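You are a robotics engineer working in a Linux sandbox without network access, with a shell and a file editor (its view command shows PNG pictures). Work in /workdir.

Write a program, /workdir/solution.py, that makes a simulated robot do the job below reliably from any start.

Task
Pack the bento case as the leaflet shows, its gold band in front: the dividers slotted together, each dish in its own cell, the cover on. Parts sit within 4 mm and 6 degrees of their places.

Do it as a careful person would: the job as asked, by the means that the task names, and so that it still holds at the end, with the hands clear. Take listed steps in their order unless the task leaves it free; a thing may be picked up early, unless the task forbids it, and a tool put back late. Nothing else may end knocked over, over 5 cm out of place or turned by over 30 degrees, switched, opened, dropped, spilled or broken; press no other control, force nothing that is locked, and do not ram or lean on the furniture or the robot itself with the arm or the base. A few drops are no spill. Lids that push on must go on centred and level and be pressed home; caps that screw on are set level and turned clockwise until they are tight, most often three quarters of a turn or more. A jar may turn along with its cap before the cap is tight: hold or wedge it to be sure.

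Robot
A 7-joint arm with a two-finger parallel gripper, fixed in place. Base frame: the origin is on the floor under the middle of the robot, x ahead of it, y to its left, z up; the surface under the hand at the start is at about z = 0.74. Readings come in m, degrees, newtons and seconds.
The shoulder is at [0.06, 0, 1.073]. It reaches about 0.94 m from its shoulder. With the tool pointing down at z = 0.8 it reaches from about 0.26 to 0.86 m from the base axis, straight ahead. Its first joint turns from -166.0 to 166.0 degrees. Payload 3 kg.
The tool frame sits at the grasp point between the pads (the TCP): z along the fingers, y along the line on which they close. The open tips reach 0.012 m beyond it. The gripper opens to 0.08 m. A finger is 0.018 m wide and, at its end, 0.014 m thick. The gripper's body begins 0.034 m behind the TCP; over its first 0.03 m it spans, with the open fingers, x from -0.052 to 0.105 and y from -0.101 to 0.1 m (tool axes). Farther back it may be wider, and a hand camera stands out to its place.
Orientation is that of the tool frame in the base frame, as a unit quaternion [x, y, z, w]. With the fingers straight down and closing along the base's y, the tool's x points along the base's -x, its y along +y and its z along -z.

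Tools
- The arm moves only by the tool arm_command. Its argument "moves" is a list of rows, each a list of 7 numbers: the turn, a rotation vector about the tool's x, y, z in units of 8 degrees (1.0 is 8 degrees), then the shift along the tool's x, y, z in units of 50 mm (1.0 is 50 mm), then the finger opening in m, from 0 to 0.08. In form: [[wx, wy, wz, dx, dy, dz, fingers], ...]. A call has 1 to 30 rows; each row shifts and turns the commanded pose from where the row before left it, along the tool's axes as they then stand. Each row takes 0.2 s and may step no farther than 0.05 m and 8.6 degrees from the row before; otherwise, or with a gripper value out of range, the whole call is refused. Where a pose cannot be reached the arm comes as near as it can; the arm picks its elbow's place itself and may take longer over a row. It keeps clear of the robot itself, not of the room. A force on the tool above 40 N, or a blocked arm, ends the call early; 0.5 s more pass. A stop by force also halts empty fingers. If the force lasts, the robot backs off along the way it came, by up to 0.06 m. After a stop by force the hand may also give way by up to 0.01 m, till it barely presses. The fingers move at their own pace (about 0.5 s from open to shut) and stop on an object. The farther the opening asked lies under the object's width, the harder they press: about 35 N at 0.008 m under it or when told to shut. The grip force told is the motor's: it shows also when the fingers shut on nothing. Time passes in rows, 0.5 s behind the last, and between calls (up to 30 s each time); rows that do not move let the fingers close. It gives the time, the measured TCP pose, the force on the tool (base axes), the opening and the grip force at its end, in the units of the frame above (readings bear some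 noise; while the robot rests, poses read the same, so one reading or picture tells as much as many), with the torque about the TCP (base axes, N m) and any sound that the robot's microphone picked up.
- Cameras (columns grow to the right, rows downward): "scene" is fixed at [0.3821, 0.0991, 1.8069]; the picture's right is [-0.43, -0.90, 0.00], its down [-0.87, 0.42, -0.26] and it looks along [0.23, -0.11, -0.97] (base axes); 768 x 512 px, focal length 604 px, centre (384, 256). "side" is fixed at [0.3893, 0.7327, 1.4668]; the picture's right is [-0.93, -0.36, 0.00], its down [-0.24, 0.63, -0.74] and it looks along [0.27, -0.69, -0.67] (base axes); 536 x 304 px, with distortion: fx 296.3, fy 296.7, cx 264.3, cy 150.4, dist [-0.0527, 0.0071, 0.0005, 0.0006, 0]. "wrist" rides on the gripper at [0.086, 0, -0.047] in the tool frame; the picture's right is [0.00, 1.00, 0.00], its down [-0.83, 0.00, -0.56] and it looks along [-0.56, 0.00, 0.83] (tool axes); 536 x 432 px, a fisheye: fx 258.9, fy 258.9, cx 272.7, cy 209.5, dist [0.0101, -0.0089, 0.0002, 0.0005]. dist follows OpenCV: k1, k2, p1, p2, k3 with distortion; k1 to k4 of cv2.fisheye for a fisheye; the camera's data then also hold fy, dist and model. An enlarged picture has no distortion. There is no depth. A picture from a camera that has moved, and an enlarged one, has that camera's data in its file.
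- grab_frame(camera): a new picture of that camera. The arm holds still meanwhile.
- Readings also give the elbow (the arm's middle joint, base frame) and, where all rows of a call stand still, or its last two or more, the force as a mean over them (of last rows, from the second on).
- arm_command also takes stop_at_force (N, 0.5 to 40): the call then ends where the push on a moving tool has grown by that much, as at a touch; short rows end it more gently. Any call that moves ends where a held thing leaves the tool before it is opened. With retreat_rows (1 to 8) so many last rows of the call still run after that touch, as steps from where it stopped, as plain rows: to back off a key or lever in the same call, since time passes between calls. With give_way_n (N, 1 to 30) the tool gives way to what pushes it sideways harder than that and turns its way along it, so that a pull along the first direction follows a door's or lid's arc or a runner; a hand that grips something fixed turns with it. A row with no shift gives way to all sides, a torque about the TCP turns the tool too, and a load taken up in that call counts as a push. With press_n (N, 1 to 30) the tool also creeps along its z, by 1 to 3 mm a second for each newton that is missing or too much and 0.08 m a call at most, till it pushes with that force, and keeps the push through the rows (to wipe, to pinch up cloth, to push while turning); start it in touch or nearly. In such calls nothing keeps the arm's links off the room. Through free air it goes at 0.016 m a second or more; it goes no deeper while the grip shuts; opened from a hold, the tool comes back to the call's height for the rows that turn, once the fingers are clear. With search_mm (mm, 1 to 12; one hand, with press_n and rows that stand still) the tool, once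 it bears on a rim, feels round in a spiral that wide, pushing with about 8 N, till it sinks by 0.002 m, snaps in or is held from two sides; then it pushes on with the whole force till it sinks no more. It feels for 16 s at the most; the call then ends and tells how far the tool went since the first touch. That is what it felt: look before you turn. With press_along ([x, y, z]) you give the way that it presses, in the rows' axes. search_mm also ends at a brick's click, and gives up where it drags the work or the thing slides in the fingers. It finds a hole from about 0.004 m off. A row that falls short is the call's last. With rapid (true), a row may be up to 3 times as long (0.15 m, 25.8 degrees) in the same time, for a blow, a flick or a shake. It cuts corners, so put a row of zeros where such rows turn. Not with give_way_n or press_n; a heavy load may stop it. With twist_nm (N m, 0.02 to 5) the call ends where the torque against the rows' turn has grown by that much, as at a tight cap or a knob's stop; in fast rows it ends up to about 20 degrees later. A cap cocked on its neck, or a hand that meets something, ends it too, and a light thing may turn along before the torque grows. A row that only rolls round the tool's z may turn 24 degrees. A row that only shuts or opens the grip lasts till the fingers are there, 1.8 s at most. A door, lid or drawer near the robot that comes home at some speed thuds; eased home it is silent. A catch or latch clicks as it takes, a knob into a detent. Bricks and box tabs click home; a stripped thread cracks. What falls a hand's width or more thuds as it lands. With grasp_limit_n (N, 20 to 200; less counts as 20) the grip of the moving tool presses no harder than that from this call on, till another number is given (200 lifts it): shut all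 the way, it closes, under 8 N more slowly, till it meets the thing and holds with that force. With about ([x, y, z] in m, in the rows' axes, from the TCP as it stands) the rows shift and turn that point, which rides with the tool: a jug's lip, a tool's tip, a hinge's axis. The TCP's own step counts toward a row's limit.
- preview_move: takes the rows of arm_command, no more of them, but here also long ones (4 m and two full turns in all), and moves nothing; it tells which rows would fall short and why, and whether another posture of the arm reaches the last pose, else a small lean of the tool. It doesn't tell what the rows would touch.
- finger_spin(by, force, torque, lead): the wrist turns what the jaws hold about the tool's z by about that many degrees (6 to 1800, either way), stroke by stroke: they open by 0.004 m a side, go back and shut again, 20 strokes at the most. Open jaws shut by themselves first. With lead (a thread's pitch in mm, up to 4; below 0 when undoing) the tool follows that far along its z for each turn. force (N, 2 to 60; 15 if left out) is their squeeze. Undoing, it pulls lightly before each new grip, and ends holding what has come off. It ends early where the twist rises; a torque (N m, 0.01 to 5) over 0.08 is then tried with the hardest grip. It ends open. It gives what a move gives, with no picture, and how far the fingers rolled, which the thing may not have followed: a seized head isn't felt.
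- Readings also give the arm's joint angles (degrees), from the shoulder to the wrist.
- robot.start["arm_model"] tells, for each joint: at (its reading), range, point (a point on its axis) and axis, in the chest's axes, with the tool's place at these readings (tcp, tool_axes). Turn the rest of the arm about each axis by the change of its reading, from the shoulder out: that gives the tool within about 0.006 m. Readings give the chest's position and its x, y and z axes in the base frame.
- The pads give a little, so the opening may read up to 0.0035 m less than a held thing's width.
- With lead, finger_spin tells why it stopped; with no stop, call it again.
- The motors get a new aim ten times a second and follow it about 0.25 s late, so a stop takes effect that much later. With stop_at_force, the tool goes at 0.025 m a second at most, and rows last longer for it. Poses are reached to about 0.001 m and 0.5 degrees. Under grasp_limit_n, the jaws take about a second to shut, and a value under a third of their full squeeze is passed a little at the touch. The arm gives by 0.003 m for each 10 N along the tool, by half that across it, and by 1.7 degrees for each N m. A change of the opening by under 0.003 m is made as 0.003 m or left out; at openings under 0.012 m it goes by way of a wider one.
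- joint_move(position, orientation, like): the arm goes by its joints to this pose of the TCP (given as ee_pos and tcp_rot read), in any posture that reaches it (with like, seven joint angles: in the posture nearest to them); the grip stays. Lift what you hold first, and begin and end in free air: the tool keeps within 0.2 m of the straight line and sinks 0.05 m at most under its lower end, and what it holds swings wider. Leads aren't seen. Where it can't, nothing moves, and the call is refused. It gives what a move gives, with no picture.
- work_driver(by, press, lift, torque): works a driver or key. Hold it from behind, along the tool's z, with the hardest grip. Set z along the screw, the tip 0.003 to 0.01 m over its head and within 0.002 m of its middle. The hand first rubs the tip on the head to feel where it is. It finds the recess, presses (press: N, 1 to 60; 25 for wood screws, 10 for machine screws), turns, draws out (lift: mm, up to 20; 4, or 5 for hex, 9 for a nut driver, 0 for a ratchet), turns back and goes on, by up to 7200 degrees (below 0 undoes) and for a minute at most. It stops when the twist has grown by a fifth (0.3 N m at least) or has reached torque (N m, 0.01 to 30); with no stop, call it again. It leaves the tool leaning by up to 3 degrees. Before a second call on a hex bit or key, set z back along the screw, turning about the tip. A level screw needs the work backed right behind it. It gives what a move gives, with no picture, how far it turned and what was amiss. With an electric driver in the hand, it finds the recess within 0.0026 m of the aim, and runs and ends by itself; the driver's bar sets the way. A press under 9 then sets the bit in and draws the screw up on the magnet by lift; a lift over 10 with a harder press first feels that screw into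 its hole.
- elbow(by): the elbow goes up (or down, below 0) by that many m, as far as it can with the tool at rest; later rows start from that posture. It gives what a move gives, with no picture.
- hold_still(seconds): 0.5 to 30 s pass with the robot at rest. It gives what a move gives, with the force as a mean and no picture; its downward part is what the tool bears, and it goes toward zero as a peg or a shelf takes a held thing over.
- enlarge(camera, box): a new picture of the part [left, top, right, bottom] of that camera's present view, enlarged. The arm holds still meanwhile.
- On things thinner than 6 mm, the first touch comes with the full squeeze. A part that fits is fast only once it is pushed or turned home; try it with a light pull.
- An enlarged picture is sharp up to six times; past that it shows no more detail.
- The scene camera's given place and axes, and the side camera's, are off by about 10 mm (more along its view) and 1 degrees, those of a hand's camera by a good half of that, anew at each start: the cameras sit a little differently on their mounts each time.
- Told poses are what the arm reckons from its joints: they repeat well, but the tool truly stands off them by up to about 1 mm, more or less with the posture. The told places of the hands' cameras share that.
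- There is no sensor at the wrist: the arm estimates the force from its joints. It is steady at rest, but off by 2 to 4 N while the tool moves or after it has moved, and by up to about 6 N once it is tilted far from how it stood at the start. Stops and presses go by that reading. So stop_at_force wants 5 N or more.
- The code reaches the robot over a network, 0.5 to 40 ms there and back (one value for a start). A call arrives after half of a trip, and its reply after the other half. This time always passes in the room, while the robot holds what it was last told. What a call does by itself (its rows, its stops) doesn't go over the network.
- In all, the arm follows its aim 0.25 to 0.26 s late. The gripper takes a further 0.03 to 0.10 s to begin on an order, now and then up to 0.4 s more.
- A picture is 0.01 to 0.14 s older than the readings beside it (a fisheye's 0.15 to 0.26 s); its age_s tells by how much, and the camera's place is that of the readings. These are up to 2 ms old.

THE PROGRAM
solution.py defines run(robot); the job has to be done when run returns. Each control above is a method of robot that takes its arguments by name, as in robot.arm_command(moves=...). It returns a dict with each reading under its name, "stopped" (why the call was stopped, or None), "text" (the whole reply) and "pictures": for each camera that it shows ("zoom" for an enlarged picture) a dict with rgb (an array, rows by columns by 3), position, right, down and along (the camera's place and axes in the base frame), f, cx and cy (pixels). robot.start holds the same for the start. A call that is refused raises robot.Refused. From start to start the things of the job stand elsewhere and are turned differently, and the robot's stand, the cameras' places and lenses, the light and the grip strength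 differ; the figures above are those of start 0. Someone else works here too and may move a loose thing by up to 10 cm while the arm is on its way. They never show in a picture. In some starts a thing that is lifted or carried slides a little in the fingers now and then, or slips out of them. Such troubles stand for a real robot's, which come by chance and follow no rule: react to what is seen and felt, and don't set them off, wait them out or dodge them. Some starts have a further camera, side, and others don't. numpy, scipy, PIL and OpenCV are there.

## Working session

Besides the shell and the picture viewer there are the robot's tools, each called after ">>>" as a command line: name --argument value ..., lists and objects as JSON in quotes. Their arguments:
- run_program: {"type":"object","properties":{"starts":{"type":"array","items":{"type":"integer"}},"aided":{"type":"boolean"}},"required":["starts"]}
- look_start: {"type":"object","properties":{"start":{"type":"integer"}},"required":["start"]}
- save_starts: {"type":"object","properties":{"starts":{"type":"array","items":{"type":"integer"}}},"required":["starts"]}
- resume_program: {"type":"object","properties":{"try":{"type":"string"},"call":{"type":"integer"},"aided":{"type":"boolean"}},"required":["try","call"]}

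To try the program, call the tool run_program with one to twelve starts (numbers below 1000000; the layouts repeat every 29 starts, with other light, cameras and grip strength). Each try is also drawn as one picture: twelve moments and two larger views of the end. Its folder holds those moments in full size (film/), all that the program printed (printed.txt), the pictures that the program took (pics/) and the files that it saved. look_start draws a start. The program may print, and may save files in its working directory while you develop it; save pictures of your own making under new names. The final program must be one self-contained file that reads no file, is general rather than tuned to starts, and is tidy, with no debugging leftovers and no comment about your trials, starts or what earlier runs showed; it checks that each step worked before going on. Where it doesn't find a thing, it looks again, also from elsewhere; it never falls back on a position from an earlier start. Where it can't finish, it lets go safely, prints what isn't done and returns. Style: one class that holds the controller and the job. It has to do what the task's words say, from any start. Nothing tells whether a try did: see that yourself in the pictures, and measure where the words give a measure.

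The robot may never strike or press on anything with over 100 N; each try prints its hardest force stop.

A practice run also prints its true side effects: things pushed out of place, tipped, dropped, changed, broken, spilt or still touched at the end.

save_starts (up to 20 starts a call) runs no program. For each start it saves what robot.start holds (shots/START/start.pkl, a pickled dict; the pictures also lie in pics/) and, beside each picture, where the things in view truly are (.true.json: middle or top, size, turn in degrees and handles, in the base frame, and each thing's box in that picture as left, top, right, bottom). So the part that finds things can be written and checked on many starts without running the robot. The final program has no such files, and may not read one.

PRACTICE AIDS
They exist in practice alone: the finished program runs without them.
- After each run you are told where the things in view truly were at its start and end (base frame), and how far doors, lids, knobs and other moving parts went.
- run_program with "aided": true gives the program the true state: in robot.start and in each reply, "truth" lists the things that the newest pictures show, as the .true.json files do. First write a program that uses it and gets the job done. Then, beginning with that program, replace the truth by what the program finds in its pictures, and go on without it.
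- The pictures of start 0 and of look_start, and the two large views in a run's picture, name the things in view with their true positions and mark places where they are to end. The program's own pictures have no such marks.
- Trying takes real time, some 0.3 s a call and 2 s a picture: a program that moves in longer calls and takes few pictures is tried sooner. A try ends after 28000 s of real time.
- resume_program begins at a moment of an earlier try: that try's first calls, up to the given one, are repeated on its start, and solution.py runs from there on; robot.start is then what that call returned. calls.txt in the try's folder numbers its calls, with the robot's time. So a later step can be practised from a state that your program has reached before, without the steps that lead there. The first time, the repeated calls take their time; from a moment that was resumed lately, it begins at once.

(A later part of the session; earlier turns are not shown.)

```bash
cd /workdir; ls; ls src dev; wc -l src/*.py; cat mk.sh; cat src/a_geom.py
```

```text
dev
mk.sh
pics
runs
shots
solution.py
src
start0
tmp
dev:
dv.py
e1.py
e2.py
e3.py
e4.py
e5.py
e6.py
e7.py
e8.py
e9.py
fit1.py
hook.py
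kin.py
lib.py
m2.py
m3.py
mont.py
sh.py
t0.py
t1.py
t2.py
t3.py
t4.py
t5.py
t6.py
t7.py
t8.py
t9.py
vis0.py

src:
a_geom.py
a_parts.py
a_parts2.py
b_robot.py
c_dividers.py
d_dishes.py
  338 src/a_geom.py
   66 src/a_parts.py
   74 src/a_parts2.py
  196 src/b_robot.py
  106 src/c_dividers.py
  131 src/d_dishes.py
  911 total
#!/bin/bash
cd /workdir; cat src/a_*.py src/[b-z]_*.py dev/hook.py dev/$1.py > solution.py; python -c "import ast;ast.parse(open('solution.py').read())"
"""Packs the bento case: four dividers, nine dishes and the cover."""
import math
from itertools import product
from types import SimpleNamespace

import cv2
import numpy as np
from scipy.ndimage import map_coordinates, maximum_filter
from scipy.optimize import linear_sum_assignment
from scipy.spatial.transform import Rotation

DEG = math.pi / 180
X, Y, Z = np.eye(3)

# The arm (m).
SHOULDER = np.array([0.06, 0.0, 1.073])
WRIST_BACK, WRIST_ASIDE = 0.207, 0.088   # from the TCP to the wrist's centre
STRETCH = 0.706                          # shoulder to wrist with the elbow still bent
TURN_RANGE = (-105 * DEG, 190 * DEG)     # of the hand against the arm's own bearing
TIP = 0.012                              # the finger tips reach this far beyond the TCP
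HAND_OUTLINE = np.array([(x, side * y, -0.034) for x, y in ((0.105, 0.03), (0.028, 0.1), (-0.028, 0.1), (-0.052, 0.025))
                         for side in (-1, 1)])
FINGER_OUTLINE = np.array([(x, y, 0) for x in (-0.009, 0, 0.009) for y in (-0.043, -0.03, 0.03, 0.043)])   # open round a dish
TABLE = 0.74
CARRY = 0.15                             # the TCP's height over the table on its ways

# The case. Its frame lies in the middle of the walls' top, the gold band on the -y side.
CASE_TOP, CASE_DEPTH = 0.032, 0.024
CASE_OUTER, CASE_INNER = (0.0968, 0.0893), (0.0892, 0.0817)
SLOTS = (0.03033, 0.02783)
BAND = 0.024


# ---------------------------------------------------------------- geometry

def pose(place=(0, 0, 0), yaw=0.0):
    """A level 4x4 pose."""
    c, s = math.cos(yaw), math.sin(yaw)
    return np.array([[c, -s, 0, place[0]], [s, c, 0, place[1]], [0, 0, 1, place[2]], [0, 0, 0, 1.0]])


def nudge(six):
    """The pose made of a shift and a rotation vector."""
    out = np.eye(4)
    out[:3, :3], out[:3, 3] = cv2.Rodrigues(np.array(six[3:6], float))[0], six[:3]
    return out


def six_of(frame):
    return np.r_[frame[:3, 3], Rotation.from_matrix(frame[:3, :3]).as_rotvec()]


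def apply(frame, points):
    return np.asarray(points) @ frame[:3, :3].T + frame[:3, 3]


def inv(frame):
    return np.linalg.inv(frame)


def shifted(frame, by):
    return pose(by) @ frame


def at_height(frame, z):
    return shifted(frame, (z - frame[2, 3]) * Z)


def yaw_of(frame):
    return math.atan2(-frame[0, 1], frame[1, 1])


def wrap(angle, period=2 * math.pi):
    return (angle + period / 2) % period - period / 2


def gap(a, b):
    """The level distance between two poses."""
    return math.hypot(*(a[:2, 3] - b[:2, 3]))


def bearing(place):
    return math.atan2(place[1] - SHOULDER[1], place[0] - SHOULDER[0])


def hand(place, heading, lean=0.0):
    """The tool pointing down, its camera looking along heading, its fingers leaning that way."""
    return pose(place, heading) @ nudge([0, 0, 0, 0, math.pi - lean, 0])


def wrist_turn(tool):
    """The hand's heading against the arm's bearing, within the last joint's range."""
    middle = sum(TURN_RANGE) / 2
    return middle + wrap(yaw_of(tool) - bearing(tool[:3, 3]) - middle)


def reachable(tool, margin=0.0):
    axis = tool[:3, 2]
    arm = tool[:3, 3] - WRIST_BACK * axis - SHOULDER
    along = arm @ axis
    stretch = math.hypot(along, np.linalg.norm(arm - along * axis) - WRIST_ASIDE)
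    return stretch < STRETCH - margin and TURN_RANGE[0] < wrist_turn(tool) < TURN_RANGE[1]


def between(start, end, shares):
    """Poses on the straight way from start to end; the wrist turns the way that its range allows."""
    yaws = [bearing(t[:3, 3]) + wrist_turn(t) for t in (start, end)]
    first, last = (pose(yaw=-yaw)[:3, :3] @ t[:3, :3] for yaw, t in zip(yaws, (start, end)))
    tilt = Rotation.from_matrix(first.T @ last).as_rotvec()
    way = []
    for share in shares:
        step = pose(start[:3, 3] + share * (end[:3, 3] - start[:3, 3]), yaws[0] + share * (yaws[1] - yaws[0]))
        step[:3, :3] = step[:3, :3] @ first @ Rotation.from_rotvec(share * tilt).as_matrix()
        way.append(step)
    return way


def solve(residuals, start, spread, scale):
    """Robust least squares; each unknown is drawn toward zero with the given spread."""
    x, spread = np.array(start, float), np.asarray(spread, float)
    for _ in range(4):
        r = residuals(x)
        slope = np.stack([(residuals(x + 1e-6 * e) - r) / 1e-6 for e in np.eye(len(x))], 1)
        weighted = slope.T / (1 + (r / scale) ** 2)
        x -= np.linalg.solve(weighted @ slope + np.diag(spread ** -2), weighted @ r + x / spread ** 2)
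    return x


# ---------------------------------------------------------------- pictures

def camera_of(picture):
    """The camera's pose as the robot tells it."""
    u, _, vt = np.linalg.svd(np.array([picture['right'], picture['down'], picture['along']], float).T)
    frame = pose(picture['position'])
    frame[:3, :3] = u @ vt
    return frame


def view_of(picture, white=(1.0, 1.0, 1.0)):
    """An enlarged (hence undistorted) picture with its colour cast taken out."""
    rgb = cv2.GaussianBlur(picture['rgb'].astype(np.float32), (0, 0), 0.7) / np.float32(white)
    told = camera_of(picture)
    return SimpleNamespace(rgb=rgb, told=told, camera=told, f=picture['f'], blockers=[],
                           centre=np.array([picture['cx'], picture['cy']]) - 0.5)


def project(view, points):
    local = (points - view.camera[:3, 3]) @ view.camera[:3, :3]
    return view.centre + view.f * local[..., :2] / np.maximum(local[..., 2:], 1e-3)


def sample(image, pixels):
    """The picture's values at these places, NaN outside of it."""
    pixels = np.clip(pixels, -9, 9999).astype(np.float32)
    grid = pixels.reshape(-1, pixels.shape[-2], 2)
    values = cv2.remap(image, grid[..., 0], grid[..., 1], cv2.INTER_LINEAR, borderValue=(np.nan,) * 3)
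    return values.reshape(pixels.shape[:-1] + image.shape[2:])


def visible(view, points):
    """Which points lie in the picture and not behind one of its blockers (pose, half sizes)."""
    pixels = project(view, points)
    seen = ((pixels > 3) & (pixels < np.array(view.rgb.shape[1::-1]) - 4)).all(-1)
    for frame, half in view.blockers:
        eye = apply(inv(frame), view.camera[:3, 3])
        ray = apply(inv(frame), points) - eye + 1e-12
        a, b = (-np.array(half) - eye) / ray, (np.array(half) - eye) / ray
        enter, leave = np.minimum(a, b).max(-1), np.maximum(a, b).min(-1)
        seen &= ~((enter < leave) & (enter < 1) & (leave > 0))
    return seen


def plan_view(view, frame, half, step):
    """The picture laid onto the frame's xy plane, and the point that each of its cells shows."""
    ticks = np.arange(-round(half / step), round(half / step) + 1) * step
    points = apply(frame, np.stack([*np.meshgrid(ticks, ticks), np.zeros((len(ticks),) * 2)], -1))
    shrink = step * view.f / np.linalg.norm(frame[:3, 3] - view.camera[:3, 3])
    rgb = cv2.GaussianBlur(view.rgb, (0, 0), 0.4 * shrink) if shrink > 1.5 else view.rgb
    return sample(rgb, project(view, points)), points


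def aim_point(view, z):
    """Where the middle of the picture meets the level z."""
    ray = view.camera[:3, :3] @ np.r_[(np.array(view.rgb.shape[1::-1]) / 2 - view.centre) / view.f, 1]
    return view.camera[:3, 3] + ray * (z - view.camera[2, 3]) / min(ray[2], -0.3)


def line(start, end, normal, count):
    """Edge samples: rows of point, tangent and outward normal."""
    start, end = np.array(start, float), np.array(end, float)
    points = start + np.linspace(0, 1, count)[:, None] * (end - start)
    return np.hstack([points, np.tile(np.r_[(end - start) / np.linalg.norm(end - start), normal], (count, 1))])


def circle(radius, z, sign=1, count=60):
    angles = np.arange(count) * 2 * math.pi / count
    out = np.stack([np.cos(angles), np.sin(angles), np.zeros(count)], 1)
    return np.hstack([radius * out + z * Z, np.cross(Z, out), sign * out])


def find_edges(view, frame, outline, mix, reach):
    """Finds the outline's edges in the picture, at most reach pixels from where the frame puts them.

    mix weighs the colours into a value that falls outward; with None any change of colour counts.
    """
    edges = outline(apply(inv(frame), view.camera[:3, 3]))
    edges = edges[visible(view, apply(frame, edges[:, :3]))]
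    if not len(edges):
        return SimpleNamespace(points=np.zeros((0, 3)), pixels=np.zeros((0, 2)), across=np.zeros((0, 2)), sought=0)
    pixels, ahead, outside = (project(view, apply(frame, edges[:, :3] + 1e-4 * d))
                              for d in (0, edges[:, 3:6], edges[:, 6:9]))
    across = (ahead - pixels)[:, ::-1] * [-1, 1]
    across *= (np.where((across * (outside - pixels)).sum(1) < 0, -1, 1) / np.linalg.norm(across, axis=1))[:, None]
    along = across[:, ::-1] * [-1, 1]
    ticks = np.arange(-reach - 1.5, reach + 1.6, 0.5)
    strip = pixels[:, None] + ticks[:, None] * across[:, None]
    profile = np.mean([sample(view.rgb, strip + k * along[:, None]) for k in (-2, -1, 0, 1, 2)], 0)
    fall = np.nan_to_num(profile[:, :-4] - profile[:, 4:])
    fall = np.linalg.norm(fall, axis=2) if mix is None else fall @ np.float32(mix)
    best = (fall * np.exp(-0.3 * (ticks[2:-2] / reach) ** 2))[:, 1:-1].argmax(1) + 1
    before, peak, after = (fall[np.arange(len(fall)), best + k] for k in (-1, 0, 1))
    offset = ticks[2:-2][best] + np.clip(0.25 * (after - before) / np.maximum(2 * peak - before - after, 1e-3), -1, 1)
    good = peak > max(3.0, 0.15 * np.percentile(peak, 80))
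    return SimpleNamespace(points=edges[good, :3], pixels=(pixels + offset[:, None] * across)[good],
                           across=across[good], sought=len(edges))


def misfit(view, frame, found):
    return ((project(view, apply(frame, found.points)) - found.pixels) * found.across).sum(1)


def fit(views, guess, outline, mix, spread, reaches):
    """Moves a thing's pose until its outline lies on the pictures' edges.

    Gives the pose and the share of the outline that the pictures bear out.
    """
    x = np.zeros(6)
    for reach in reaches:
        found = [find_edges(view, guess @ nudge(x), outline, mix, reach) for view in views]

        def residuals(six):
            return np.concatenate([misfit(v, guess @ nudge(six), f) for v, f in zip(views, found)])

        x = solve(residuals, x, spread, max(0.5, reach / 5))
    return guess @ nudge(x), np.sum(np.abs(residuals(x)) < 1.0) / max(20, sum(f.sought for f in found))


def chroma(rgb):
    rgb = np.nan_to_num(np.asarray(rgb, np.float32)) + 2
    return rgb / rgb.sum(-1, keepdims=True)


def likeness(rgb, colour, tolerance):
    """1 where the picture has that colour, however bright, falling to 0 beyond the tolerance."""
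    return np.clip(1.6 - np.linalg.norm(chroma(rgb) - chroma(colour), axis=-1) / tolerance, 0, 1)


def correlate(image, kernel):
    return cv2.filter2D(np.nan_to_num(image), -1, np.float32(kernel / kernel.sum()), borderType=cv2.BORDER_CONSTANT)


# ---------------------------------------------------------------- the case

RED = (1, -1, 0)


def case_rim(eye):
    """The outer top edges of those red walls that stand out against the table as seen from eye."""
    edges = [np.zeros((0, 9))]
    for axis, (out, along) in enumerate(((X, Y), (Y, X))):
        for side in (out, -out):
            wall, end = side * CASE_OUTER[axis], along * (CASE_INNER[1 - axis] - 0.004)
            if (eye - wall) @ side < 0.003:
                edge = line(wall - end, wall + end, side, 40)
                edges.append(edge[np.abs(edge[:, 0]) > BAND + 0.004])
    return np.vstack(edges)


def case_outline(eye):
    """The rim and the walls' inner top edges."""
    edges = [case_rim(eye)]
    for axis, (out, along) in enumerate(((X, Y), (Y, X))):
        for side in (out, -out):
            lip, end = side * CASE_INNER[axis], along * (CASE_INNER[1 - axis] - 0.004)
            edge = line(lip - end, lip + end, -side, 34)
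            edges.append(edge[np.abs(np.abs(edge[:, :3] @ along) - SLOTS[1 - axis]) > 0.006])
    return np.vstack(edges)


def spot_case(view, table):
    """The best match for the red frame anywhere in the picture, and its score (1 is perfect)."""
    step = 0.003
    rgb, points = plan_view(view, pose(aim_point(view, table + CASE_TOP)), 0.6, step)
    red = np.clip(((rgb[..., 0] - rgb[..., 1:].max(-1)) / (rgb[..., 0] + 15) - 0.2) * 5, 0, 1)
    grid = np.stack([*np.meshgrid(*[np.arange(-55, 56) * step] * 2), np.zeros((111, 111))], -1)
    best = (-1.0, None)
    for yaw in np.arange(0, 180, 3) * DEG:
        beyond = (np.abs(apply(pose(yaw=-yaw), grid)[..., :2]) - CASE_OUTER).max(-1)
        score = correlate(red, np.abs(beyond + 0.004) < 0.004) - correlate(red, np.abs(beyond - 0.012) < 0.004)
        if score.max() > best[0]:
            best = (score.max(), pose(points.reshape(-1, 3)[score.argmax()], yaw))
    return best[1], best[0]


def facing_band(view, case):
    """The case's pose turned by quarters so that the gold band lies on its -y side."""
    points = np.array([[(x, -y, 0) for x in np.linspace(-0.018, 0.018, 15)] for y in np.arange(0.08, 0.104, 0.0005)])
    turned = [case @ pose(yaw=k * math.pi / 2) for k in range(4)]
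    rgbs = [np.nan_to_num(sample(view.rgb, project(view, apply(frame, points)))) for frame in turned]
    return turned[np.argmax([(rgb[..., 1] - rgb[..., 2]).mean(1).max() for rgb in rgbs])]


def calibrate(views, case):
    """Finds together how the camera sits on its mount and where the case stands, and how well that fits."""
    spread = np.r_[[0.012] * 3, [DEG] * 3, 0.1, 0.1, 0.002, 1e-4, 1e-4, 1.0]
    x = np.zeros(12)

    def placed(twelve):
        for view in views:
            view.camera = view.told @ nudge(twelve[:6])
        return case @ nudge(twelve[6:])

    def residuals(twelve):
        frame = placed(twelve)
        return np.concatenate([misfit(view, frame, f) for view, f in zip(views, found)])

    found, guess = [], placed(x)
    for view in views:
        own = fit([view], guess, case_rim, RED, [0.02, 0.02, 0.015, 1e-3, 1e-3, 0.1], (28, 14, 6, 3))[0]
        found.append(find_edges(view, own, case_rim, RED, 2))
    for scale in (10, 3, 1):
        x = solve(residuals, x, spread, scale)
    for reach in (4, 2.5):
        found = [find_edges(view, placed(x), case_outline, RED, reach) for view in views]
        x = solve(residuals, x, spread, 0.7)
    frame = placed(x)
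    support = min(np.sum(np.abs(misfit(v, frame, f)) < 1.3) / max(40, f.sought) for v, f in zip(views, found))
    return nudge(x[:6]), frame, support
```

```bash
cd /workdir; cat src/a_parts.py src/a_parts2.py
```

```text
# ---------------------------------------------------------------- the dividers

# A divider's frame lies in the middle of its top, x along it.
DIVIDER_TOP, DIVIDER_HEIGHT, DIVIDER_HALF = 0.033, 0.024, 0.002
DIVIDER_LENGTH = {'green': 0.185, 'pale': 0.170}
CHAMFER = (0.0015, 0.003)
DIVIDER_COLOUR = {'green': (102, 127, 66), 'pale': (169, 146, 112)}
YELLOWISH = (0, 1, -1)


def divider_outline(kind, reach=(-1.0, 1.0)):
    """The edges of a divider that stand out against what lies behind it, as far as their x lies within reach."""
    end = DIVIDER_LENGTH[kind] / 2

    def outline(eye):
        edges = []
        for side in (-1, 1):
            if side * eye[1] < DIVIDER_HALF + 0.01 * eye[2]:
                top = line((0.003 - end, side * DIVIDER_HALF, 0), (end - 0.003, side * DIVIDER_HALF, 0), side * Y, 90)
                edges.append(top[np.abs(np.abs(top[:, 0]) - SLOTS[0]) > 0.006])
            slope = (end - side * eye[0]) / eye[2]
            x, z = (end - CHAMFER[0], 0) if slope > 0.5 else (end, -CHAMFER[1])
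            z = z if slope > 0 else CHAMFER[1] - DIVIDER_HEIGHT
            edges.append(line((side * x, -0.0007, z), (side * x, 0.0007, z), side * X, 8))
        edges = np.vstack(edges)
        return edges[(edges[:, 0] > reach[0]) & (edges[:, 0] < reach[1])]

    return outline


def fit_divider(view, kind, guess, reach):
    """Fits a divider whose height is known: first its near end, which may have slid, then its sides."""
    end = DIVIDER_LENGTH[kind] / 2
    middle = apply(guess, line((0.004 - end, 0, 0), (0.03 - end, 0, 0), Y, 20)[:, :3])
    glow = view.rgb @ np.float32(YELLOWISH)
    level = np.nan_to_num(np.percentile(sample(glow, project(view, middle)), 70))
    flat = SimpleNamespace(**{**vars(view), 'rgb': np.minimum(glow, 0.6 * level)[..., None]})
    for _ in range(2):
        guess, support = fit([view], guess, divider_outline(kind, (0.002 - end, reach)), YELLOWISH,
                             [1e-5, 0.003, 1e-5, 1e-5, 1e-5, 0.03], (16, 6, 2))
        guess, tip = fit([flat], guess, divider_outline(kind, (-1, 0.002 - end)), (1,), [0.02] + [1e-5] * 5, (60, 10, 3))
    return guess if support > 0.5 and tip > 0.2 else None


def spot_dividers(view, table, kind, half=0.3):
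    """Upright dividers of that kind in the picture as (score, pose), the best first."""
    step, end = 0.0015, DIVIDER_LENGTH[kind] / 2
    rgb, points = plan_view(view, pose(aim_point(view, table + DIVIDER_TOP)), half, step)
    light = np.nan_to_num(rgb[..., 1] - rgb[..., 2]) / np.percentile(view.rgb[..., 1], 80)
    glow = np.float32(likeness(rgb, DIVIDER_COLOUR[kind], 0.06) * light)
    ridge = np.clip(2 * glow / np.maximum(cv2.dilate(glow, np.ones((11, 11))), 0.12) - 0.8, 0, 1)
    grid = np.stack([*np.meshgrid(*[np.arange(-70, 71) * step] * 2), np.zeros((141, 141))], -1)
    yaws, scores = np.arange(0, 180, 2) * DEG, []
    for yaw in yaws:
        along, across = np.abs(apply(pose(yaw=-yaw), grid)[..., :2]).transpose(2, 0, 1)
        middle, flanks = ((along < end) * np.exp(-((across - d) / 0.0015) ** 2) for d in (0, 0.011))
        kernel = middle / middle.sum() - flanks / flanks.sum()
        scores.append(cv2.filter2D(np.float32(ridge), -1, np.float32(kernel), borderType=cv2.BORDER_CONSTANT))
    score, turn, found = np.max(scores, 0), np.argmax(scores, 0), []
    while score.max() > 0.4:
        cell = np.unravel_index(score.argmax(), score.shape)
        found.append((score[cell], pose(points[cell], yaws[turn[cell]])))
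        score[(np.abs(apply(inv(found[-1][1]), points)[..., :2]) < (2 * end, 0.015)).all(-1)] = 0
    return found


# ---------------------------------------------------------------- the dishes

# A dish's frame lies in the middle of its rim.
DISH_RADIUS, DISH_BORE = 0.0232, 0.0206
RIM_ON_TRAY, RIM_IN_CASE = 0.041, 0.048
CELL = (0.06067, 0.05583)

# For each dish: its cell (column, row) on the leaflet, its rim's and its food's colour, and the
# food's pattern as {repeats in a turn: bright (+) or dark (-) along the dish's x}.
DISHES = {
    'blue omelette': ((-1, 1), (49, 55, 75), (124, 103, 46), {2: -1, 4: -1}),
    'yellow black bean': ((0, 1), (126, 105, 54), (28, 25, 21), {8: 1}),
    'green radish': ((1, 1), (60, 77, 61), (147, 112, 119), {2: 1}),
    'teal carrot': ((-1, 0), (48, 70, 67), (115, 60, 23), {3: 1}),
    'purple knotweed': ((0, 0), (78, 62, 91), (96, 103, 73), {6: 1}),
    'white pork': ((1, 0), (114, 112, 109), (85, 62, 43), {2: -1, 4: -1}),
    'pink soy bean': ((-1, -1), (123, 93, 97), (51, 72, 31), {8: 1}),
    'brown rice': ((0, -1), (86, 64, 52), (142, 139, 135), {}),
    'orange plum': ((1, -1), (113, 74, 47), (75, 28, 27), {3: 1}),
}
PATTERN_SLACK = {'green radish': 20 * DEG, 'yellow black bean': 6 * DEG}   # these patterns tell no finer


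def rings(view, dish, radii):
    """The picture's colours on circles about the dish's middle, as radii by angles by colours."""
    points = np.array([circle(radius, 0, count=72)[:, :3] for radius in radii])
    return sample(view.rgb, project(view, apply(dish, points)))


def name_dish(view, dish):
    """The dish that has these colours, whatever the brightness, and how much they differ."""
    seen = np.r_[np.median(rings(view, dish, [0.0219])[0], 0), rings(view, dish, np.arange(4, 16) * 1e-3).mean((0, 1))]
    differences = {name: np.std(np.log((seen + 4) / (np.r_[rim, food] + 4))) for name, (_, rim, food, _) in DISHES.items()}
    name = min(differences, key=differences.get)
    return name, np.nan_to_num(differences[name], nan=9)


def fit_dish(view, guess):
    """Fits the rim's inner edge near the guess; gives a score (1 is perfect), the dish's name and its pose."""
    millimetre = 0.001 * view.f / np.linalg.norm(guess[:3, 3] - view.camera[:3, 3])
    dish, support = fit([view], guess, lambda eye: circle(DISH_BORE, 0, -1), (1, 1, 1), [0.002] * 2 + [1e-5] * 4,
                        (1 + millimetre, 2))
    name, difference = name_dish(view, dish)
    return support - 2.5 * difference, name, dish


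def spot_dishes(view, centre, half):
    """The dishes, by name, whose rims lie at the centre's level and within half of it."""
    step = 0.001
    rgb, points = plan_view(view, pose(centre), half + DISH_RADIUS, step)
    slope = np.nan_to_num(np.gradient(cv2.GaussianBlur(np.log(rgb.sum(-1) + 20), (0, 0), 0.8), step))
    slope /= np.hypot(*slope) + 15
    offsets = np.mgrid[-24:25, -24:25] * step
    radius = np.hypot(*offsets) + 1e-9
    ring = np.exp(-((radius - DISH_BORE) / 0.0008) ** 2)
    score = sum(cv2.filter2D(np.float32(s), -1, np.float32(ring * o / radius / ring.sum())) for s, o in zip(slope, offsets))
    peaks = (score == maximum_filter(score, 7)) & (score > 0.3)
    fits = [fit_dish(view, pose(place)) for place in points[peaks][np.argsort(-score[peaks])[:40]]]
    return {name: dish for quality, name, dish in sorted(fits, key=lambda f: f[0]) if quality > 0.42}


def pattern_yaw(view, name, dish):
    """The yaw that the food's pattern shows, the nearest to the dish's present one among equal turns."""
    pattern = DISHES[name][3]
    if not pattern:
        return yaw_of(dish)
    shade = rings(view, shifted(dish, 0.002 * Z), np.arange(6, 20) * 1e-3).sum((0, 2))
    waves = np.fft.fft(shade)
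    turn = 0.0
    for repeats, sign in pattern.items():
        turn += wrap(-np.angle(sign * waves[repeats]) / repeats - turn, 2 * math.pi / repeats)
    return yaw_of(dish) + (turn if abs(turn) > PATTERN_SLACK.get(name, 0) else 0)
```

```bash
cd /workdir; cat src/b_robot.py src/c_dividers.py
```

```text
class BentoPacker:
    """The controller and the job."""

    def __init__(self, robot):
        self.robot = robot
        self.reading = self.at_rest = robot.start
        self.aim = self.tool()
        self.opening = 0.08
        self.lens = robot.start['pictures']['wrist']
        self.on_tool = inv(self.aim) @ camera_of(self.lens)
        self.mount = np.eye(4)
        self.white = np.ones(3)
        self.table = TABLE
        self.case = None
        self.dishes = {}

    # ------------------------------------------------------------ moving

    def tool(self):
        frame = pose(self.reading['ee_pos'])
        frame[:3, :3] = Rotation.from_quat(self.reading['tcp_rot']).as_matrix()
        return frame

    def command(self, rows, **options):
        self.reading = self.robot.arm_command(moves=[[*map(float, row), self.opening] for row in rows], **options)
        return not self.reading['stopped'] and 'out of reach' not in self.reading['text']

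    def move(self, *targets, pace=0.04, **options):
        """Goes through the poses by straight ways, at most pace a row. False if it was stopped or fell short."""
        way = [self.aim]
        for target in targets:
            probe = between(way[-1], target, (0.0, 0.01))
            rate = six_of(inv(probe[0]) @ probe[1]) * 100
            count = max(np.linalg.norm(rate[:3]) / pace, np.linalg.norm(rate[3:]) / (8 * DEG), 1e-6)
            steps = np.ones(math.ceil(count)) if count <= 1 else np.r_[0.5, np.ones(math.ceil(count) - 1), 0.5]
            way += between(way[-1], target, np.cumsum(steps) / steps.sum())
        steps = [six_of(inv(a) @ b) for a, b in zip(way, way[1:])]
        rows = [np.r_[step[3:] / (8 * DEG), step[:3] / 0.05] for step in steps]
        through = all(self.command(rows[k:k + 30], **options) for k in range(0, len(rows), 30))
        self.aim = way[-1] if through else self.tool()
        off = six_of(inv(way[-1]) @ self.tool())
        return through and np.linalg.norm(off[:3]) < 0.004 and np.linalg.norm(off[3:]) < 2 * DEG

    def settle(self):
        """Lets the arm come to rest, so that a picture and the readings agree."""
        if self.reading is not self.at_rest:
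            self.at_rest = self.reading = self.robot.hold_still(seconds=1.0)

    def lower(self, target, force=12):
        """Goes slowly down to the pose unless something is in the way; gives the height that is left."""
        for _ in range(2):
            if self.move(target, pace=0.005, stop_at_force=force):
                break
        return self.tool()[2, 3] - target[2, 3]

    def set_fingers(self, opening, **options):
        self.opening = float(opening)
        self.command([np.zeros(6)] * 2, **options)
        return self.reading['grip_width']

    def unfold(self, target):
        """Goes to the pose by the joints, into the posture with the elbow straight up."""
        swing = bearing(target[:3, 3]) / DEG
        like = [swing, 5.0, 0.0, 125.0, 0.0, 50.0, -wrist_turn(target) / DEG]
        try:
            self.reading = self.robot.joint_move(position=target[:3, 3].tolist(), like=like,
                                                 orientation=Rotation.from_matrix(target[:3, :3]).as_quat().tolist())
            self.aim = target
        except self.robot.Refused:
            self.move(target)

    def travel(self, target, clear=CARRY, **options):
        """Goes up to the height clear over the table, across, and down to the pose."""
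        z = self.table + clear
        way = [at_height(t, z) for t in (self.aim, target) if t[2, 3] < z - 0.002]
        return self.move(*way, target, **options)

    # ------------------------------------------------------------ looking

    def snap(self, field=35 * DEG):
        """An enlarged picture from the wrist, field to each side; the hand's own parts are marked as blockers."""
        self.settle()
        middle = np.array([self.lens['cx'], self.lens['cy']])
        half = min(self.lens['f'] * field, *middle, *(self.lens['rgb'].shape[1::-1] - middle))
        box = np.r_[middle - half, middle + half]
        view = view_of(self.robot.enlarge(camera='wrist', box=[int(v) for v in box])['pictures']['zoom'], self.white)
        view.camera = view.told @ self.mount
        view.tool = view.told @ inv(self.on_tool)
        half = self.reading['grip_width'] / 2
        view.blockers = [(view.tool @ pose((0, 0, -0.06)), (0.028, 0.11, 0.026))]
        for side in (-1, 1):
            view.blockers += [(view.tool @ pose((0, side * (half + 0.007), 0)), (0.012, 0.010, 0.015)),
                              (view.tool @ pose((0, side * (half + 0.02), -0.022)), (0.012, 0.014, 0.014))]
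        return view

    def viewpoint(self, place, distance, pitch, heading=None):
        """The tool's pose from which the camera looks at the place, as steeply as pitch if the arm reaches."""
        heading = bearing(place) if heading is None else heading
        slant = math.acos(self.on_tool[2, 2])
        for tilt in np.arange(pitch, 60 * DEG, 2 * DEG):
            tool = hand((0, 0, 0), heading, tilt - slant)
            tool = shifted(tool, place - apply(tool @ self.on_tool @ self.mount, distance * Z))
            if reachable(tool, 0.01):
                break
        return tool

    def look(self, place, distance, pitch, heading=None, field=35 * DEG):
        self.travel(self.viewpoint(place, distance, pitch, heading))
        return self.snap(field)

    def search(self, hint):
        """Wide pictures, one by one: of the hint, then of the table round the case."""
        ahead, far = bearing(self.case[:3, 3]), gap(self.case, pose(SHOULDER))
        yield self.look(hint, 0.36, 22 * DEG)
        for swing, more in ((30, 0.05), (-30, 0.05), (0, -0.1), (50, -0.05), (-50, -0.05)):
            place = apply(pose(SHOULDER * X, ahead + swing * DEG), (far + more, 0, self.case[2, 3]))
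            yield self.look(place, 0.38, 25 * DEG)

    def row(self):
        """The case's pose, turned by half if need be so that its y points away from the robot."""
        away = bearing(self.case[:3, 3]) - math.pi / 2
        return pose(self.case[:3, 3], away + wrap(yaw_of(self.case) - away, math.pi / 2))

    def beside_case(self, left):
        """A place so far to the robot's left of the case."""
        return apply(self.row(), (-left, 0.02, 0))

    # ------------------------------------------------------------ the case

    def rough_case(self):
        """Searches the scene camera's and the wrist's pictures for the case, from several places if need be."""
        for swing in (None, 0, 45, -40, 20):
            if swing is not None:
                self.unfold(hand(apply(pose(SHOULDER * X, swing * DEG), (0.42, 0, self.table + 0.32)), swing * DEG))
            rows, columns = self.robot.start['pictures']['scene']['rgb'].shape[:2]
            scene = view_of(self.robot.enlarge(camera='scene', box=[0, 0, columns, rows])['pictures']['zoom'])
            case, score = max((spot_case(view, self.table) for view in (scene, self.snap())), key=lambda s: s[1])
            self.note('rough case', score, case[:3, 3])
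            if score > 0.45:
                return case
        return None

    def survey_case(self):
        """Finds the case and calibrates the wrist camera on it."""
        rough = self.rough_case()
        place = rough[:3, 3]
        self.unfold(self.viewpoint(place, 0.32, 25 * DEG))
        view = self.snap()
        bright = view.rgb[:150].reshape(-1, 3)
        tint = np.median(bright[bright.max(1) < 250], 0)
        self.white = tint / tint.mean()
        view = self.snap()
        case, score = spot_case(view, self.table)
        case = facing_band(view, case)
        self.note('case', score, self.white)
        views, ahead = [view], bearing(case[:3, 3])
        for turn, pitch, distance in ((0, 44, 0.25), (-70, 14, 0.22), (0, 4, 0.22), (60, 30, 0.24), (120, 14, 0.22)):
            views.append(self.look(case[:3, 3], distance, pitch * DEG, ahead + turn * DEG))
        self.mount, self.case, support = calibrate(views, at_height(case, self.table + CASE_TOP))
        self.table = self.case[2, 3] - CASE_TOP
        self.note('calibrated', support, six_of(self.mount) * [1e3, 1e3, 1e3, 57.3, 57.3, 57.3], self.case[:3, 3], yaw_of(self.case) / DEG)

    def sight_case(self, view):
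        """The case's pose in this picture, or None if it no longer stands there."""
        cups = [(shifted(dish, -0.0175 * Z), (0.022, 0.022, 0.0225)) for dish in self.dishes.values()]
        view = SimpleNamespace(**{**vars(view), 'blockers': view.blockers + cups})
        case, support = fit([view], self.case, case_outline, RED, [0.004, 0.004, 0.002, 0.002, 0.002, 0.03], (14, 6, 2))
        self.note('sight case', support, (six_of(inv(self.case) @ case) * 1e3)[[0, 1, 2, 5]])
        if support < 0.5:
            return None
        self.case = pose(np.r_[case[:2, 3], self.case[2, 3]], yaw_of(case))
        return case

    def find_case(self):
        """Finds the case again after it was moved."""
        for view in self.search(self.case[:3, 3]):
            case, score = spot_case(view, self.table)
            if score > 0.45:
                self.case = facing_band(view, case)
                if self.sight_case(self.look(case[:3, 3], 0.24, 20 * DEG)) is not None:
                    return
        raise RuntimeError('the case is not to be seen')

    def over_case(self, place):
        """Carries the tool high over this pose in the case's frame, wherever the case now stands."""
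        for _ in range(3):
            self.travel(at_height(self.case @ place, self.table + CARRY))
            if self.sight_case(self.snap(42 * DEG)) is not None:
                return
            self.find_case()
        raise RuntimeError('the case does not stay in sight')

    def note(self, *what):
        print(f"[{self.reading['clock']:.0f}]", *[np.round(np.array(w, float), 4 if np.abs(w).max() < 1 else 2).tolist() if not isinstance(w, str) else w for w in what])
    # ------------------------------------------------------------ the dividers

    def divider_grip(self, divider):
        """The most central, upright grip on the divider's top that the arm reaches."""
        grips = [(shift / 0.01 + lean / 2.5, divider @ hand((-shift, 0, 0.003 + lean * 1e-4), 0, lean * DEG))
                 for shift in np.arange(0.01, 0.071, 0.002) for lean in range(6)]
        return min(((cost + 99 * (not reachable(grip, 0.003)), grip) for cost, grip in grips), key=lambda g: g[0])[1]

    def grip_divider(self, kind, divider):
        """Takes a divider by its middle, first drawing it nearer along its rack if need be; gives its pose in the hand."""
        for _ in range(3):
            self.opening = 0.013
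            self.travel(shifted(self.divider_grip(divider), 0.045 * Z), clear=CARRY if gap(self.aim, divider) > 0.08 else 0.08)
            divider = fit_divider(self.snap(42 * DEG), kind, divider, 1.0)
            if divider is None:
                return None
            self.rack = divider[:3, 3]
            grip = self.divider_grip(divider)
            self.note('divider', divider[:3, 3], (six_of(inv(divider) @ grip) * 1e3)[0], math.asin(grip[2, 0]) / DEG)
            self.move(shifted(grip, 0.02 * Z))
            if self.lower(grip) > 0.003:
                return None
            self.settle()
            held = inv(self.tool()) @ divider
            if not 0.0015 < self.set_fingers(0) < 0.006:
                self.set_fingers(0.013)
                return None
            too_far = -inv(held)[0, 3] - 0.01
            if too_far < 0.005:
                self.move(shifted(grip, 0.02 * Z), pace=0.01)
                return held
            drawn = divider @ pose(-(too_far + 0.004) * X)
            self.move(*[shifted(d @ inv(divider) @ grip, up * Z) for d, up in ((divider, 0.002), (drawn, 0.002), (drawn, 0))], pace=0.008)
            self.set_fingers(0.013)
            divider = drawn
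        return None

    def take_divider(self, kind):
        """Looks for a divider of that kind and takes it; gives its pose in the hand."""
        for view in self.search(self.rack):
            found = [divider for _, divider in spot_dividers(view, self.table, kind) if gap(divider, self.case) > 0.12]
            if found:
                away = bearing(found[0][:3, 3])
                held = self.grip_divider(kind, pose(found[0][:3, 3], away + wrap(yaw_of(found[0]) - away, math.pi)))
                if held is not None:
                    return held
        raise RuntimeError(f'no {kind} divider could be taken')

    def level_divider(self, held, slot):
        """Presses the held divider onto the wall that runs along it, which levels it; gives its new pose in the hand."""
        wall = (np.array(CASE_OUTER) + CASE_INNER) / 2
        place = (math.copysign(wall[0], slot[0, 3]), 0, 0) if slot[0, 3] else (0, -wall[1], 0)
        rest = self.case @ pose(place, yaw_of(slot)) @ pose(DIVIDER_HEIGHT * Z)
        self.move(shifted(self.aim, 0.015 * Z), pace=0.005)
        self.travel(shifted(rest, 0.02 * Z) @ inv(held), clear=0.085, pace=0.02)
        self.move(shifted(rest, -0.006 * Z) @ inv(held), pace=0.003, stop_at_force=25)
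        sunk = rest[2, 3] - (self.tool() @ held)[2, 3]
        self.note('level', sunk * 1e3)
        held = inv(self.tool()) @ shifted(self.tool() @ held, sunk * Z)
        self.move(shifted(self.aim, 0.01 * Z), pace=0.005)
        return held

    def push_divider(self, held, seat):
        """Lowers the divider, swaying it until both ends have entered, and pushes it home. False if it stays up."""
        hold = pose(DIVIDER_HEIGHT * Z) @ inv(held)
        self.move(seat @ pose(-0.002 * Z) @ hold, pace=0.003, stop_at_force=15)
        sway = np.interp(np.arange(1, 31), (0, 3, 10, 18, 26, 30), (0, 0.0025, -0.003, 0.0035, -0.0035, 0))
        if self.move(*[seat @ pose((0, y, -0.002 - 0.00025 * k)) @ hold for k, y in enumerate(sway)], stop_at_force=15):
            self.lower(seat @ pose(-0.0015 * Z) @ inv(held))
        proud = (self.tool() @ held)[2, 3] - seat[2, 3]
        self.note('PROUD', proud * 1e3)
        return proud < 0.005

    def slot_divider(self, kind, held, slot):
        """Brings the held divider into its slots, measuring it against the case just above them."""
        self.over_case(slot @ inv(held))
        for aside in self.errors:
            self.travel(self.case @ slot @ pose((DIVIDER_HEIGHT + 0.012) * Z) @ inv(held), clear=0.07, pace=0.025)
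            view = self.snap(42 * DEG)
            divider = fit_divider(view, kind, view.tool @ held, inv(held)[0, 3] - 0.012)
            if divider is not None:
                view.blockers.append((divider @ pose(-0.012 * Z), (0.096, 0.004, 0.014)))
                self.note('held', (six_of(inv(view.tool @ held) @ divider) * 1e3)[[0, 1, 5]])
                held = inv(view.tool) @ divider
            if self.sight_case(view) is None:
                self.over_case(slot @ inv(held))
            elif self.push_divider(held, self.case @ slot @ pose(aside * Y)):
                self.set_fingers(0.014)
                self.move(shifted(self.aim, 0.03 * Z), pace=0.015)
                return
            else:
                held = self.level_divider(held, slot)
        raise RuntimeError(f'a {kind} divider does not go into its slots')

    errors = (0, 0, 0.0008, -0.0008, 0, 0.0015, -0.0015)

    def fit_dividers(self):
        self.rack = self.beside_case(0.38)
        for kind, offset in (('green', SLOTS[1]), ('green', -SLOTS[1]), ('pale', -SLOTS[0]), ('pale', SLOTS[0])):
            self.tag = kind
            slot = pose((0, offset, 0)) if kind == 'green' else pose((offset, 0, 0), math.pi / 2)
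            wanted = bearing(self.case[:3, 3]) + 45 * DEG
            if math.cos(yaw_of(self.case @ slot) - wanted) < 0:
                slot = slot @ pose(yaw=math.pi)
            self.slot_divider(kind, self.take_divider(kind), slot)
```

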